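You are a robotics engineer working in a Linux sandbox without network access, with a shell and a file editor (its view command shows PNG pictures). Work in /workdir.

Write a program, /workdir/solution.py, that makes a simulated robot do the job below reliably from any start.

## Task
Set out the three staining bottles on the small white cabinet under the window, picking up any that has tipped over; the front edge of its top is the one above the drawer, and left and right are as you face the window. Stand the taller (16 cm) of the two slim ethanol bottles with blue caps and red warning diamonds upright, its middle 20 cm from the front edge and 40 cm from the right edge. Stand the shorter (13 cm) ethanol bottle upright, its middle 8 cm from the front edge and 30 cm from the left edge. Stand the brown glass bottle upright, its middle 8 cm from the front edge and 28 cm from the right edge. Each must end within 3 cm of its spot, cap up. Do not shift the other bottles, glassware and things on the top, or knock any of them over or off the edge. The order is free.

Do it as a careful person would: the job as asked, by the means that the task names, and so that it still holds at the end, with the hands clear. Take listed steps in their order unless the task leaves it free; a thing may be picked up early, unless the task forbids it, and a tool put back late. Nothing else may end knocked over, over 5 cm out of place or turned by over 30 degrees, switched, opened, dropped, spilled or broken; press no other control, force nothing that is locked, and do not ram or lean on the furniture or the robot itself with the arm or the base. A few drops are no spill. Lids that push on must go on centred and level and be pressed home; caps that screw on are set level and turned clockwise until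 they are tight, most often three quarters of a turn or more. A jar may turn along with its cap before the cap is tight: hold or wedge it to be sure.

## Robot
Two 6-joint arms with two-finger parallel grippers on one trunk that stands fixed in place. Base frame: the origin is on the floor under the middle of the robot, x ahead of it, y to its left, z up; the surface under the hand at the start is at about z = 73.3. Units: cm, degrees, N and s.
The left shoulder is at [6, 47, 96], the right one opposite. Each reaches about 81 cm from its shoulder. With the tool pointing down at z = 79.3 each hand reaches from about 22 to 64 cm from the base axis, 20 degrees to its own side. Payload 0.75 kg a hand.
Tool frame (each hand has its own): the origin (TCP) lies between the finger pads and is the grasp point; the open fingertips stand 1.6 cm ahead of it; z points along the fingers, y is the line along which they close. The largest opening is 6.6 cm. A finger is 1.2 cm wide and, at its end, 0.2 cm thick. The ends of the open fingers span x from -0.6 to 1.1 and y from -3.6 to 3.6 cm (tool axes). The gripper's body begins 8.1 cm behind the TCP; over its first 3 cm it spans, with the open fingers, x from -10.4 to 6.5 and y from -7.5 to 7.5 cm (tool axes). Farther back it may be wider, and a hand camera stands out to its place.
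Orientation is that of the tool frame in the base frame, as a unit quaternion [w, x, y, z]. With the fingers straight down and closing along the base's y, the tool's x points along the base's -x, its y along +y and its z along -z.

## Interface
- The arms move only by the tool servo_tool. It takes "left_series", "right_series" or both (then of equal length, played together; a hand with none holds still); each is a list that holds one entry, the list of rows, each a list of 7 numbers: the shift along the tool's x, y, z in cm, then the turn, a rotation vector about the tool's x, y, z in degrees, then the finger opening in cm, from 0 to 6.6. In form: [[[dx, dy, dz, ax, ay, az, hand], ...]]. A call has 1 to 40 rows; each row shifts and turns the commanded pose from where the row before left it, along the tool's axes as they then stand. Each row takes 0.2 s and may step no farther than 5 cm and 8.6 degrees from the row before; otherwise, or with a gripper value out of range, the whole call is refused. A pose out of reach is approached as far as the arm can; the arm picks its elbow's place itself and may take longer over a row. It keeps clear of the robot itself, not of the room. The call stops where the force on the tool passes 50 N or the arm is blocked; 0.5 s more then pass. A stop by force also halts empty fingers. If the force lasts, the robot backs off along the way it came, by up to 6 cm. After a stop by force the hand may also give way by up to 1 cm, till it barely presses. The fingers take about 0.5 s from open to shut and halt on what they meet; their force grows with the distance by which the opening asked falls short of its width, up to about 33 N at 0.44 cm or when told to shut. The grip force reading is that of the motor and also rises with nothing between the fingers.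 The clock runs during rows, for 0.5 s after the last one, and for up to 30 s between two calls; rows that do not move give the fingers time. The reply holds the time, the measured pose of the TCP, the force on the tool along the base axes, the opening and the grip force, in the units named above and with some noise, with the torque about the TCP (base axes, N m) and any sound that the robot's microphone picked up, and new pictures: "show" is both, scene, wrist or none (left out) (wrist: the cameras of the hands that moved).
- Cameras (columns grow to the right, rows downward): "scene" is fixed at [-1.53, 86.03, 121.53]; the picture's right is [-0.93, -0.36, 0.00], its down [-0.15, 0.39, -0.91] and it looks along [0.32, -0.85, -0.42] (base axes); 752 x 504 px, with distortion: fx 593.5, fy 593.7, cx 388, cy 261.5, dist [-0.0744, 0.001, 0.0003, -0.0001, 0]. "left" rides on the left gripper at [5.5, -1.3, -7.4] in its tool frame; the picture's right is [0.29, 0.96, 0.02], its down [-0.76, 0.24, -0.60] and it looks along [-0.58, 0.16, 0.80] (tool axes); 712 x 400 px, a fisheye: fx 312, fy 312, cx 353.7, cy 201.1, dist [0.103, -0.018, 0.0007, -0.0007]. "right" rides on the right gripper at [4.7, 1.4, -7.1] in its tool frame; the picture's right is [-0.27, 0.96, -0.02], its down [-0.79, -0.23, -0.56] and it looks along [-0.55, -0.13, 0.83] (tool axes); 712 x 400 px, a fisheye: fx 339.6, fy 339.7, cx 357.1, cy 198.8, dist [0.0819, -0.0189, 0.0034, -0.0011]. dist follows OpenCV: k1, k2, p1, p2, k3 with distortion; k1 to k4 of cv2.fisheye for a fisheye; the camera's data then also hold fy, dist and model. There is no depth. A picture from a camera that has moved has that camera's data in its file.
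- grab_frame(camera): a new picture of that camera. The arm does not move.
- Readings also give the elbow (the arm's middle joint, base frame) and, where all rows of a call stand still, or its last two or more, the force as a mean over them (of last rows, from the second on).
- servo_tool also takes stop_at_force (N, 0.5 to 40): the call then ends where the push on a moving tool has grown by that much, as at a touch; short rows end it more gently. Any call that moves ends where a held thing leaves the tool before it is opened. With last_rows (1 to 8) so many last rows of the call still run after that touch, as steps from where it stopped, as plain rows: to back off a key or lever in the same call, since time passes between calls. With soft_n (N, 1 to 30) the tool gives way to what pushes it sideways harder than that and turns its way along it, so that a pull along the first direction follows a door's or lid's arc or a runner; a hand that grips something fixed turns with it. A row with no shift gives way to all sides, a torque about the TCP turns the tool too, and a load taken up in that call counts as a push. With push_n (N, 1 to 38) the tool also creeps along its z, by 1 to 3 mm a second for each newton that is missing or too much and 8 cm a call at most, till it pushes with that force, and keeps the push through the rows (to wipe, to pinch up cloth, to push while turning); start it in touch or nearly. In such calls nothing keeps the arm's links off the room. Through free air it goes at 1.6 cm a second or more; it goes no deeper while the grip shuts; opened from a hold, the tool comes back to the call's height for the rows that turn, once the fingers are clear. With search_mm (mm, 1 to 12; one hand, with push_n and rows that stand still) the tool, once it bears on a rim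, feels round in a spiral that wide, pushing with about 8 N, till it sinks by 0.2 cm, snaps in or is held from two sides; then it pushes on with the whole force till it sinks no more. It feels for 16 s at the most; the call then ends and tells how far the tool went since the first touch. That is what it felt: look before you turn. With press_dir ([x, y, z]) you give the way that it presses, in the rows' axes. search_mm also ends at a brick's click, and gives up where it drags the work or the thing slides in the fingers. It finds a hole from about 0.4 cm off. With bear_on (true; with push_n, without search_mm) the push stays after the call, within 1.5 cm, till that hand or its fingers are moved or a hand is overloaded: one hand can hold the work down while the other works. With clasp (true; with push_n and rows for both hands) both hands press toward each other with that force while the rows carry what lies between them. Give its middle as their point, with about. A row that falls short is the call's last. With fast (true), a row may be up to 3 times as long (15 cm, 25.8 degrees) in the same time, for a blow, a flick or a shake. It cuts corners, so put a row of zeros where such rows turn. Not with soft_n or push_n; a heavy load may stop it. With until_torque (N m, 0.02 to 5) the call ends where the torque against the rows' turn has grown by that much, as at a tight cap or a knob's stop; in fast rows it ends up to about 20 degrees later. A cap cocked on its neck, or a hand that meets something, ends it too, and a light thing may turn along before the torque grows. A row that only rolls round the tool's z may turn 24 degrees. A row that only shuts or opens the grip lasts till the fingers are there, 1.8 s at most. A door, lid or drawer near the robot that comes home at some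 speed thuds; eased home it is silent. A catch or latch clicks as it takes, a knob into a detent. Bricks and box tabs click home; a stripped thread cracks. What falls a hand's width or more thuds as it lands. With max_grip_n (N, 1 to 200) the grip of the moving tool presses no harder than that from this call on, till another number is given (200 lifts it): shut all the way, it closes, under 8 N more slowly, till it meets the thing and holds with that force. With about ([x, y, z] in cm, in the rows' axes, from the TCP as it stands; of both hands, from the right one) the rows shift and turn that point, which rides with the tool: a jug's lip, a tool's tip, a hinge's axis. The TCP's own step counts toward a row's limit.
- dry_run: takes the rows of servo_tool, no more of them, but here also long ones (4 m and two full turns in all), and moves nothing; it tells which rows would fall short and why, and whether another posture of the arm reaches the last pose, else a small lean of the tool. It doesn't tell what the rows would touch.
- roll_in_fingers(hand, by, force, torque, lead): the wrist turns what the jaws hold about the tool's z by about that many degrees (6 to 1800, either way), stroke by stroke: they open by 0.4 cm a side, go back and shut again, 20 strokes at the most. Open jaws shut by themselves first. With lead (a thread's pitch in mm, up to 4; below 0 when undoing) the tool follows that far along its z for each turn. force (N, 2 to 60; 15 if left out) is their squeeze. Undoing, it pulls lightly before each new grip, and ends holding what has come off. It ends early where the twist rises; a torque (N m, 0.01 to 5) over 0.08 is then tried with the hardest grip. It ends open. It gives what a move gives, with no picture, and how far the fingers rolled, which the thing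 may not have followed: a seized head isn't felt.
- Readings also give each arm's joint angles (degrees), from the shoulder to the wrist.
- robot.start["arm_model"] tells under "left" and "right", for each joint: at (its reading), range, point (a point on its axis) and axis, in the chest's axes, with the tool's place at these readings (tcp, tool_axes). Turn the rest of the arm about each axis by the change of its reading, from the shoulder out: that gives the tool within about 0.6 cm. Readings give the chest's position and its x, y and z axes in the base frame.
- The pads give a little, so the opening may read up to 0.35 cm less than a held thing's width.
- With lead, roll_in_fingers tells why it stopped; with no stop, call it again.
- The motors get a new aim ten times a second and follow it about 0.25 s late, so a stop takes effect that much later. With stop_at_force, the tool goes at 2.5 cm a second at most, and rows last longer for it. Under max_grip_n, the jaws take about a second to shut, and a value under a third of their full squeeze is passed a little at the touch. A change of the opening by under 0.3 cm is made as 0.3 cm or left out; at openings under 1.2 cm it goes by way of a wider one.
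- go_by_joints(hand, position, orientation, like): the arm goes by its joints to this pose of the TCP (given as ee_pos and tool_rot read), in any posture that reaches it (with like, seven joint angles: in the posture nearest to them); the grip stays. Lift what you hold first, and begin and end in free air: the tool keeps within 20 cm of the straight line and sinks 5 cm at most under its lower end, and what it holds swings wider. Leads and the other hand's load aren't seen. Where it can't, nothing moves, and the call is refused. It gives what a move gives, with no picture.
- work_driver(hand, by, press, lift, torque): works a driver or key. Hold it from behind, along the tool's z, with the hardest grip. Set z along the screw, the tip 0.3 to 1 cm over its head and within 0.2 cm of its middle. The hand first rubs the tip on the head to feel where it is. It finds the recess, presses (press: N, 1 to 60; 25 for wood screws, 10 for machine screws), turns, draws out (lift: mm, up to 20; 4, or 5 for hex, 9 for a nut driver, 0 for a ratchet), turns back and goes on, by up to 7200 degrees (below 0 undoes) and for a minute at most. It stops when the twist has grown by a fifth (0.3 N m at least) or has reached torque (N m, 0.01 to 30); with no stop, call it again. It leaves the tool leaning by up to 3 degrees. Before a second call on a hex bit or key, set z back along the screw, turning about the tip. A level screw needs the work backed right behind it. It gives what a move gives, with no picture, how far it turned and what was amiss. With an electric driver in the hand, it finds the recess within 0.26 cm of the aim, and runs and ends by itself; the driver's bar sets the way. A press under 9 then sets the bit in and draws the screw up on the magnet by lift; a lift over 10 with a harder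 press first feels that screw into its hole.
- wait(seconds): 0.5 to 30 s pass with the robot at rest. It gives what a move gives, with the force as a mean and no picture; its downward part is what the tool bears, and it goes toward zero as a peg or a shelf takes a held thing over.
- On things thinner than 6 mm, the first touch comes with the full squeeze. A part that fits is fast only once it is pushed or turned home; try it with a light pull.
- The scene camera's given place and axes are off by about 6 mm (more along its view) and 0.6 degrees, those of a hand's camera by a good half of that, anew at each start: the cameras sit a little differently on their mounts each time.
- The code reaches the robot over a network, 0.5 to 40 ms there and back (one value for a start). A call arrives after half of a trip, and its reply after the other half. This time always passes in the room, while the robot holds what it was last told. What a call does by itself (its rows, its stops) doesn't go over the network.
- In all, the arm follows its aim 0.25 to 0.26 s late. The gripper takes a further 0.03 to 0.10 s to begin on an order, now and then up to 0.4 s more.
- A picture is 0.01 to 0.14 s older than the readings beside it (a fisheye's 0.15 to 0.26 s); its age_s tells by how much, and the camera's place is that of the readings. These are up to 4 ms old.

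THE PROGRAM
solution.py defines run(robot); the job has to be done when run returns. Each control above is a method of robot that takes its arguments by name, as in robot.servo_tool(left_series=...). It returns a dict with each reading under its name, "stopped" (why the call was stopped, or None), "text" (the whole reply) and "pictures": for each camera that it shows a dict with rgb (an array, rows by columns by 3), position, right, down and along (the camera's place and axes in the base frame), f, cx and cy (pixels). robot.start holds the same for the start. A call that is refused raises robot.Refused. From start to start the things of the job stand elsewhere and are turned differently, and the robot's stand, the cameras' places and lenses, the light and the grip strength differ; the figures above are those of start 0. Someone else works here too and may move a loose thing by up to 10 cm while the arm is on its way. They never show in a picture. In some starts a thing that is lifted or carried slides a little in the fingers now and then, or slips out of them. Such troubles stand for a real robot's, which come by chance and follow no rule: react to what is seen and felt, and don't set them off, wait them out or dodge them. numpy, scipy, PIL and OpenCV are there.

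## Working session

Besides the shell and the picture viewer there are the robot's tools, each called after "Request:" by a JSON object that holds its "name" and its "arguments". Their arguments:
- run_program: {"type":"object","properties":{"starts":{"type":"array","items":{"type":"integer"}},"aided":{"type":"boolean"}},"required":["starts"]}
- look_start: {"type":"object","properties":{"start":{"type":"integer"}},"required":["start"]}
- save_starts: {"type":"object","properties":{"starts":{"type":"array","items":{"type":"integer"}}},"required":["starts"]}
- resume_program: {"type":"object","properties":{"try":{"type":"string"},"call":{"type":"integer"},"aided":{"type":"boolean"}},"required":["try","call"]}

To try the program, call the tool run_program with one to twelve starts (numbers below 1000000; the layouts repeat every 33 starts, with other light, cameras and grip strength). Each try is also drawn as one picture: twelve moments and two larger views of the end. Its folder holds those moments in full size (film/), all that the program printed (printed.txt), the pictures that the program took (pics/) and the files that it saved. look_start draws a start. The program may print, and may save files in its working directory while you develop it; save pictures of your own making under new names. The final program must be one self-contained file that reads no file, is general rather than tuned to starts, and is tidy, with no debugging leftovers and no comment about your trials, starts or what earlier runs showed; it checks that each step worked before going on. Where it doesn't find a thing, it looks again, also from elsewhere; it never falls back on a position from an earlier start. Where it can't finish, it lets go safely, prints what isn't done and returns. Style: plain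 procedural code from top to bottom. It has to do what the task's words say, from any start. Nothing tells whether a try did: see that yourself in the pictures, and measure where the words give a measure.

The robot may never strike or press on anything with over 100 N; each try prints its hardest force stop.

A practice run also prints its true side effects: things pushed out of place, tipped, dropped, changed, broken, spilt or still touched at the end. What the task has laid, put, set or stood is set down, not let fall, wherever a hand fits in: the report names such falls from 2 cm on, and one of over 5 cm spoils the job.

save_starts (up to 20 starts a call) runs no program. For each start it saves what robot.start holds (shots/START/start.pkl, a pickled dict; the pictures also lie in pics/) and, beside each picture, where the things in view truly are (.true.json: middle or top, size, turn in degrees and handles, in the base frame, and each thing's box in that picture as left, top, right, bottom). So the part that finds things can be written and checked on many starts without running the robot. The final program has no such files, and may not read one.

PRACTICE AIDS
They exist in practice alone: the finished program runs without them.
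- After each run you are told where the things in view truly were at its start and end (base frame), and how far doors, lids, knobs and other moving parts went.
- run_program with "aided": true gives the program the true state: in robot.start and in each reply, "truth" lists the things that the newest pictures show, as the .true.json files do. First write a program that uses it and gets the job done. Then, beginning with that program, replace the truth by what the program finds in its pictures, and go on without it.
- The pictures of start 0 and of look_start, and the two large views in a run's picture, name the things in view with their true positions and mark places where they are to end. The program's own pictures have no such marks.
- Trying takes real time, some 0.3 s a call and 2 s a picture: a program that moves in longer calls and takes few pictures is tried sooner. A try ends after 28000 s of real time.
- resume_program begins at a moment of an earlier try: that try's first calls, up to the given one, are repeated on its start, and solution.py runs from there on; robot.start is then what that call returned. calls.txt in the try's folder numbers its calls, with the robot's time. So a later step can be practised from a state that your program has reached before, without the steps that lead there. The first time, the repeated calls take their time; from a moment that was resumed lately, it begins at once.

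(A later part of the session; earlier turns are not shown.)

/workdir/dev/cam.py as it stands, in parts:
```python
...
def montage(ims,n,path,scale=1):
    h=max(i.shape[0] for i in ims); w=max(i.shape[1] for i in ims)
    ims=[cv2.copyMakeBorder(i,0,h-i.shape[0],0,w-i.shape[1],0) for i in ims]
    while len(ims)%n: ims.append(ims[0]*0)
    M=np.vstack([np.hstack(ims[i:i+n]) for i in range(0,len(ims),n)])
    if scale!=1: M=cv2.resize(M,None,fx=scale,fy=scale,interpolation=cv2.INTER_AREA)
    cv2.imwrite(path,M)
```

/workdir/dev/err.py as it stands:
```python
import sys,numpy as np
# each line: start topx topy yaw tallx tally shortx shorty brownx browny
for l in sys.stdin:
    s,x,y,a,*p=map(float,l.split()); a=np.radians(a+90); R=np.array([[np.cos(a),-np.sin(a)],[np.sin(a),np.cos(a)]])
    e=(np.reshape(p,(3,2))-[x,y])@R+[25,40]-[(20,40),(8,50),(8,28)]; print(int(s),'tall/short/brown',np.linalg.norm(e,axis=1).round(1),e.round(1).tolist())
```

Request:
{"name": "run_program", "arguments": {"starts": [407,409,412,416,418,422]}}

```text
start 407: the program ran to its end; ended at 354 s after 229 calls; force stops 0; side effects: none; picture: runs/031_start407/film.png
truly, at the start (base frame, cm): ethanol bottle middle [48.7, -18.1, 74.7], turned -84.0 degrees; window cabinet top top [50.7, 6.7, 72.4], turned -84.0 degrees; ethanol bottle middle [32.8, 22.4, 79.3], turned -78.0 degrees; reagent bottle middle [57.3, -11.3, 79.9], turned 93.0 degrees; conical flask middle [52.2, 23.8, 81.5], turned -139.0 degrees; conical flask middle [34.7, 35.2, 79.7], turned -84.0 degrees; powder jar cap middle [33.3, -19.2, 73.3], turned -84.0 degrees; powder jar middle [63.5, 19.1, 80.3], turned -99.0 degrees; media bottle middle [66.2, 4.5, 81.4], turned -74.0 degrees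; media bottle middle [60.5, 37.9, 83.7], turned -64.0 degrees; glass beaker middle [69.4, -25.6, 78.8], turned -75.0 degrees
truly, at the end (base frame, cm): ethanol bottle middle [45.6, 6.3, 80.9], turned -68.0 degrees; window cabinet top top [50.7, 6.7, 72.4], turned -84.0 degrees; ethanol bottle middle [32.4, 14.5, 79.3], turned -83.0 degrees; reagent bottle middle [35.1, -6.7, 79.9], turned 87.0 degrees; conical flask middle [34.7, 35.2, 79.7], turned -84.0 degrees; powder jar cap middle [33.3, -19.2, 73.3], turned -84.0 degrees; conical flask middle [52.2, 23.8, 81.5], turned -139.0 degrees; media bottle middle [60.5, 37.9, 83.7], turned -64.0 degrees; powder jar middle [63.5, 19.1, 80.3], turned -99.0 degrees
truly, parts that move: window cabinet drawer slides from 0 (shut) to 380 (open) mm: 0 at the start, 0 to 0 on the way, 0 at the end

start 409: the program ran to its end; ended at 350 s after 226 calls; force stops 0; side effects: none; picture: runs/031_start409/film.png
truly, at the start (base frame, cm): ethanol bottle middle [48.4, -11.3, 76.1], turned -78.0 degrees; window cabinet top top [51.0, 12.1, 74.0], turned -83.0 degrees; ethanol bottle middle [34.9, 28.3, 80.4], turned 55.0 degrees; reagent bottle middle [58.6, -3.2, 81.1], turned -65.0 degrees; powder jar cap middle [34.3, -14.3, 74.9], turned -50.0 degrees; conical flask middle [44.7, 25.9, 83.1], turned -106.0 degrees; glass beaker middle [58.5, -17.9, 80.3], turned -111.0 degrees; conical flask middle [34.6, 40.4, 81.2], turned -83.0 degrees; powder jar middle [63.6, 24.6, 81.7], turned -98.0 degrees; media bottle middle [60.4, 43.4, 85.3], turned -63.0 degrees; media bottle middle [66.9, 10.0, 82.9], turned -115.0 degrees
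truly, at the end (base frame, cm): ethanol bottle middle [45.4, 11.6, 81.9], turned -55.0 degrees; window cabinet top top [51.0, 12.1, 74.0], turned -83.0 degrees; ethanol bottle middle [32.9, 19.5, 80.4], turned 68.0 degrees; reagent bottle middle [35.8, -2.1, 81.1], turned -74.0 degrees; conical flask middle [34.6, 40.4, 81.2], turned -83.0 degrees; conical flask middle [44.7, 25.9, 83.1], turned -106.0 degrees; powder jar cap middle [34.3, -14.3, 74.9], turned -50.0 degrees; media bottle middle [60.4, 43.4, 85.3], turned -63.0 degrees; glass beaker middle [58.5, -17.9, 80.3], turned -111.0 degrees; powder jar middle [63.6, 24.6, 81.7], turned -98.0 degrees
truly, parts that move: window cabinet drawer slides from 0 (shut) to 380 (open) mm: 0 at the start, 0 to 0 on the way, 0 at the end

start 412: the program ran to its end; ended at 354 s after 227 calls; force stops 0; side effects: none; picture: runs/031_start412/film.png
truly, at the start (base frame, cm): ethanol bottle middle [52.2, -23.4, 75.5], turned -88.0 degrees; window cabinet top top [56.6, 0.3, 73.3], turned -89.0 degrees; ethanol bottle middle [41.7, 20.0, 79.9], turned 6.0 degrees; reagent bottle middle [61.3, -15.2, 81.0], turned 128.0 degrees; powder jar cap middle [37.4, -24.4, 74.2], turned -115.0 degrees; conical flask middle [56.0, 21.3, 82.4], turned -63.0 degrees; conical flask middle [46.0, 35.2, 80.5], turned -56.0 degrees; glass beaker middle [70.3, -31.5, 79.6], turned -118.0 degrees; media bottle middle [73.5, -2.3, 82.3], turned -58.0 degrees; tip box middle [36.4, 0.3, 56.7], turned -89.0 degrees; window cabinet drawer middle [41.8, 0.1, 57.6], slid to 5.15 (shut 0.0, open 38.0); wrapped label tape roll middle [33.0, 13.0, 54.4], turned 75.0 degrees; media bottle middle [69.1, 30.5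, 84.6], turned -69.0 degrees; wrapped label tape roll middle [34.8, 21.8, 54.4], turned -72.0 degrees; wrapped label tape roll middle [35.6, -24.3, 54.4], turned -123.0 degrees; powder jar middle [75.3, 9.8, 80.5], turned -139.0 degrees
truly, at the end (base frame, cm): ethanol bottle middle [50.1, 0.8, 81.4], turned -91.0 degrees; ethanol bottle middle [38.8, 9.8, 79.9], turned -16.0 degrees; reagent bottle middle [39.5, -11.5, 81.0], turned 109.0 degrees; conical flask middle [46.0, 35.2, 80.5], turned -56.0 degrees; powder jar cap middle [37.4, -24.4, 74.2], turned -115.0 degrees; conical flask middle [56.0, 21.3, 82.4], turned -63.0 degrees
truly, parts that move: window cabinet drawer slides from 0 (shut) to 380 (open) mm: 51.5 at the start, 51.5 to 51.5 on the way, 51.5 at the end

start 416: the program ran to its end; ended at 354 s after 230 calls; force stops 0; side effects: none; picture: runs/031_start416/film.png
truly, at the start (base frame, cm): ethanol bottle middle [47.6, -26.7, 74.8], turned -82.0 degrees; window cabinet top top [55.0, -5.1, 72.7], turned -94.0 degrees; ethanol bottle middle [38.6, 14.1, 79.0], turned 103.0 degrees; reagent bottle middle [57.8, -19.9, 79.7], turned -144.0 degrees; powder jar cap middle [33.0, -28.6, 73.6], turned -136.0 degrees; conical flask middle [44.4, 25.8, 79.9], turned -94.0 degrees; conical flask middle [58.5, 16.3, 81.8], turned -53.0 degrees; glass beaker middle [69.7, -32.9, 79.0], turned -146.0 degrees; powder jar middle [69.8, 4.8, 79.9], turned -109.0 degrees; media bottle middle [70.3, 23.8, 84.0], turned -74.0 degrees
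truly, at the end (base frame, cm): ethanol bottle middle [49.5, -4.8, 80.5], turned -106.0 degrees; window cabinet top top [55.0, -5.1, 72.7], turned -94.0 degrees; ethanol bottle middle [38.4, 6.1, 79.0], turned 89.0 degrees; reagent bottle middle [36.8, -16.0, 79.7], turned -149.0 degrees; powder jar cap middle [33.0, -28.6, 73.6], turned -136.0 degrees; conical flask middle [44.4, 25.8, 79.9], turned -94.0 degrees; conical flask middle [58.5, 16.3, 81.8], turned -53.0 degrees
truly, parts that move: window cabinet drawer slides from 0 (shut) to 380 (open) mm: 0 at the start, 0 to 0 on the way, 0 at the end

start 418: the program ran to its end; ended at 355 s after 233 calls; force stops 0; side effects: none; picture: runs/031_start418/film.png
truly, at the start (base frame, cm): ethanol bottle middle [45.4, -19.6, 83.8], turned -89.0 degrees; window cabinet top top [59.8, 4.8, 73.7], turned -89.0 degrees; ethanol bottle middle [46.1, 19.7, 80.5], turned 143.0 degrees; reagent bottle middle [65.3, -13.4, 81.5], turned 37.0 degrees; powder jar cap middle [41.7, -20.2, 74.6], turned -38.0 degrees; conical flask middle [55.1, 24.3, 82.9], turned -45.0 degrees; conical flask middle [46.0, 34.5, 81.0], turned -89.0 degrees
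truly, at the end (base frame, cm): ethanol bottle middle [54.5, 5.0, 82.0], turned -48.0 degrees; window cabinet top top [59.8, 4.8, 73.7], turned -89.0 degrees; ethanol bottle middle [42.6, 14.2, 80.5], turned 137.0 degrees; reagent bottle middle [43.7, -7.2, 81.5], turned 19.0 degrees; conical flask middle [46.0, 34.5, 81.0], turned -89.0 degrees; powder jar cap middle [41.7, -20.2, 74.6], turned -38.0 degrees; conical flask middle [55.1, 24.3, 82.9], turned -45.0 degrees
truly, parts that move: window cabinet drawer slides from 0 (shut) to 380 (open) mm: 0 at the start, 0 to 0 on the way, 0 at the end

start 422: the program ran to its end; ended at 485 s after 298 calls; force stops 0; side effects: none; picture: runs/031_start422/film.png
truly, at the start (base frame, cm): ethanol bottle middle [55.4, -32.6, 75.4], turned 104.0 degrees; window cabinet top top [58.5, -3.7, 73.3], turned -90.0 degrees; ethanol bottle middle [46.1, 14.4, 79.5], turned 95.0 degrees; reagent bottle middle [64.6, -23.1, 81.0], turned -10.0 degrees; powder jar cap middle [38.1, -28.8, 74.2], turned -132.0 degrees; conical flask middle [45.7, 26.3, 80.5], turned -90.0 degrees; glass beaker middle [67.1, -34.2, 79.6], turned -57.0 degrees; conical flask middle [60.6, 12.9, 82.4], turned -40.0 degrees; media bottle middle [73.7, -6.4, 82.2], turned -101.0 degrees
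truly, at the end (base frame, cm): ethanol bottle middle [53.5, -4.1, 81.0], turned -152.0 degrees; window cabinet top top [58.5, -3.7, 73.3], turned -90.0 degrees; ethanol bottle middle [41.2, 6.1, 79.5], turned 72.0 degrees; reagent bottle middle [41.4, -15.6, 81.0], turned -16.0 degrees; powder jar cap middle [38.1, -28.8, 74.2], turned -132.0 degrees; conical flask middle [45.7, 26.3, 80.5], turned -90.0 degrees; conical flask middle [60.6, 12.9, 82.4], turned -40.0 degrees
truly, parts that move: window cabinet drawer slides from 0 (shut) to 380 (open) mm: 0 at the start, 0 to 0 on the way, 0 at the end
```

```bash
cd /workdir; python dev/err.py <<E
407 50.7 6.7 -84 45.6 6.3 32.4 14.5 35.1 -6.7
409 51.0 12.1 -83 45.4 11.6 32.9 19.5 35.8 -2.1
412 56.6 0.3 -89 50.1 0.8 38.8 9.8 39.5 -11.5
416 55.0 -5.1 -94 49.5 -4.8 38.4 6.1 36.8 -16.0
418 59.8 4.8 -89 54.5 5.0 42.6 14.2 43.7 -7.2
422 58.5 -3.7 -90 53.5 -4.1 41.2 6.1 41.4 -15.6
E
cat runs/031_*/printed.txt
for r in 031_start422; do echo $r; awk '{d=$2-p; if(d>12) printf "\n[%s @%d] ", $1,$2; printf "%s", substr($4,1,1); p=$2} END{print ""}' runs/$r/calls.txt | sed 's/wg/P/g'; done; cmp solution.py runs/031_start422/solution.py && echo "final file is the tested one"
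cd dev; python - <<E
import cv2,numpy as np
from cam import montage
d='../runs/030_start405/pics/'
ims=[]
for n in ['134_right','196_right','112_scene','174_scene']:
    im=cv2.imread(d+n+'.png'); im=im[-400:,:712].copy(); cv2.putText(im,n,(5,15),0,.6,(0,255,255),2); ims.append(im)
montage(ims,2,'../view/a.jpg',.9)
cv2.imwrite('../view/b.jpg',np.vstack([cv2.imread('../runs/%s/film.png'%r)[:600] for r in ('030_start398','031_start422')]))
E
```

```text
407 tall/short/brown [0.2 0.5 0.3] [[-0.1, 0.1], [-0.4, -0.3], [0.1, 0.3]]
409 tall/short/brown [0.6 0.5 0.3] [[-0.6, 0.2], [-0.1, -0.4], [0.2, -0.2]]
412 tall/short/brown [1.6 0.7 0.6] [[-1.5, 0.6], [-0.6, -0.2], [-0.3, 0.5]]
416 tall/short/brown [0.5 0.3 0.4] [[-0.5, -0.1], [-0.3, 0.0], [-0.4, -0.1]]
418 tall/short/brown [0.4 0.3 0.7] [[-0.3, 0.3], [-0.0, -0.3], [0.7, 0.3]]
422 tall/short/brown [0.4 0.4 0.1] [[0.0, -0.4], [-0.3, -0.2], [-0.1, 0.1]]
031_start422
ssPsPsPsPsPsPsPsPP
[28 @65] sPPsPsPsPsPsPsssssssssPssssssssssssPsPsPsPsPsPsPsPP
[96 @176] sPPsPsPsPsPsPssssssssPssssssssssssssPsPsPsPsPsPsPsPP
[165 @283] sPPsPsPsPsPsPssssssssssssssssssssssPsPsPsPsPsPsPsPP
[232 @395] sPPsPsPsPsPsPsssssssPsssssssssssssPsPsPsPsPsPsPsPP
final file is the tested one
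```

View /workdir/view/a.jpg

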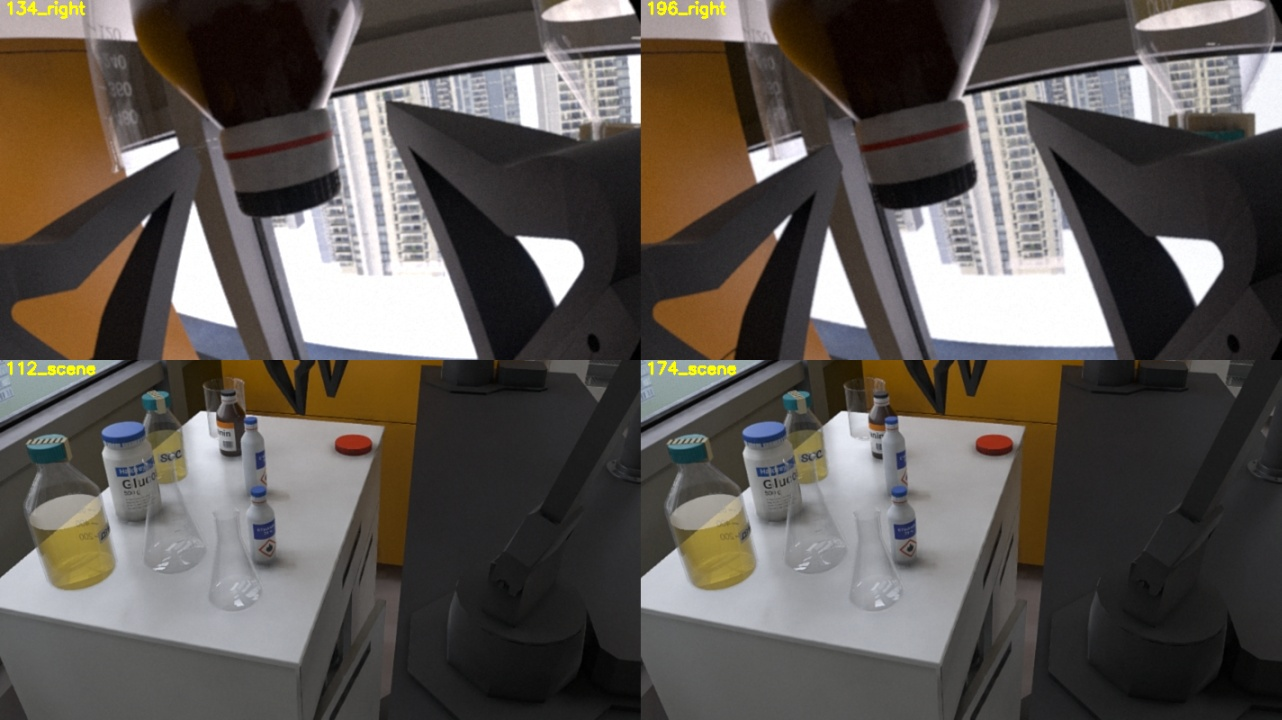

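View /workdir/view/b.jpg

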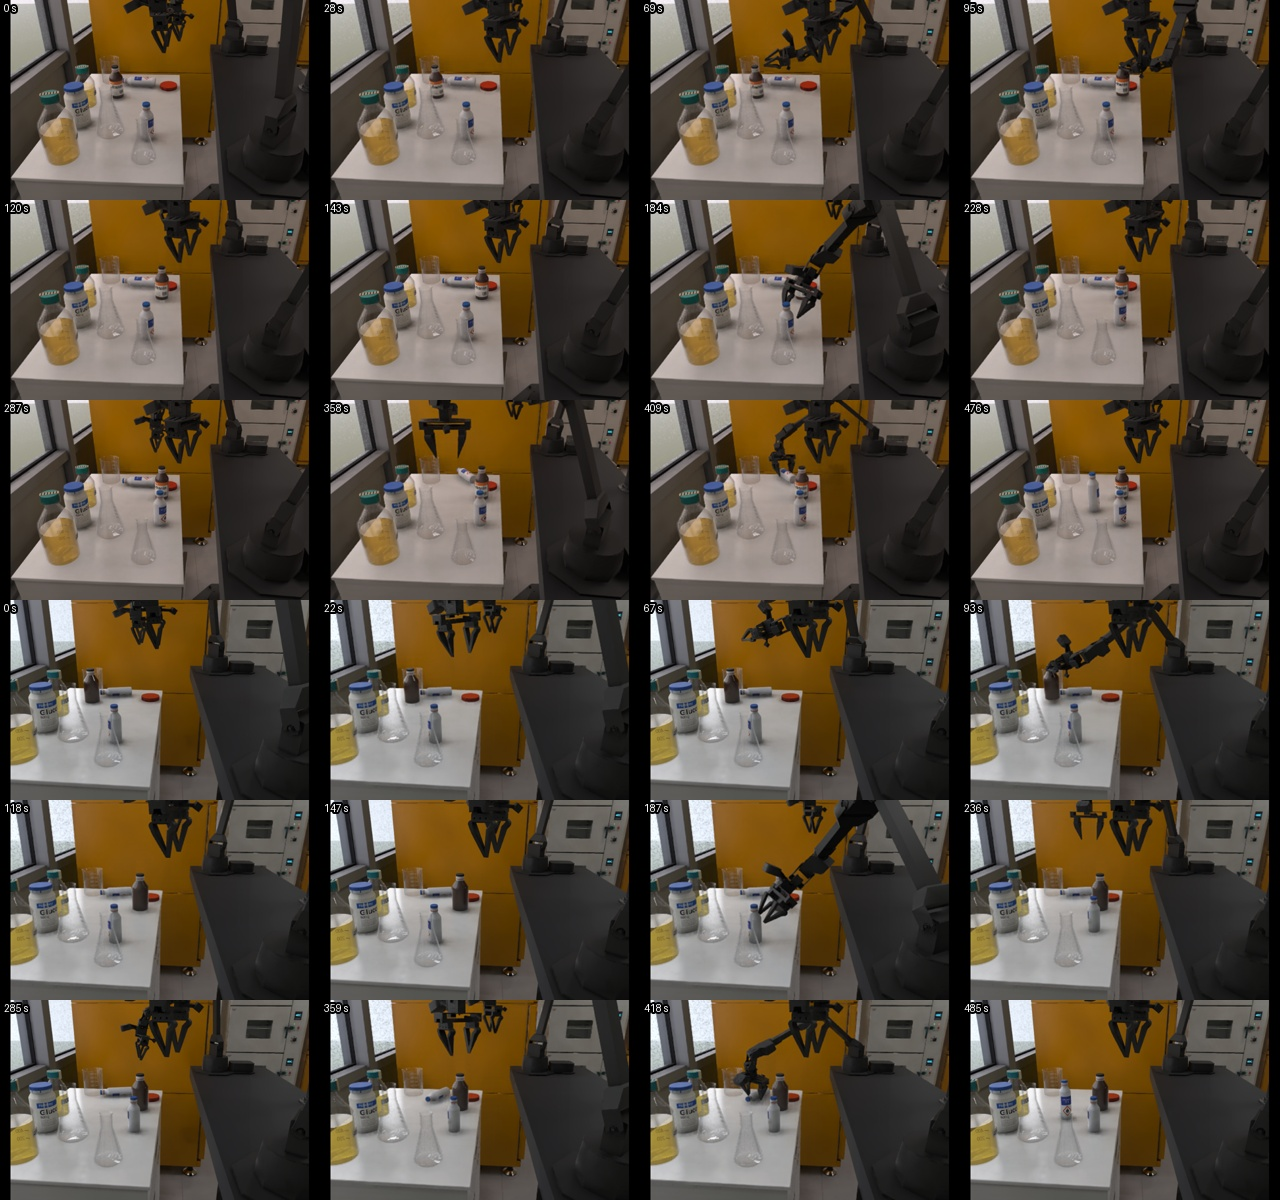

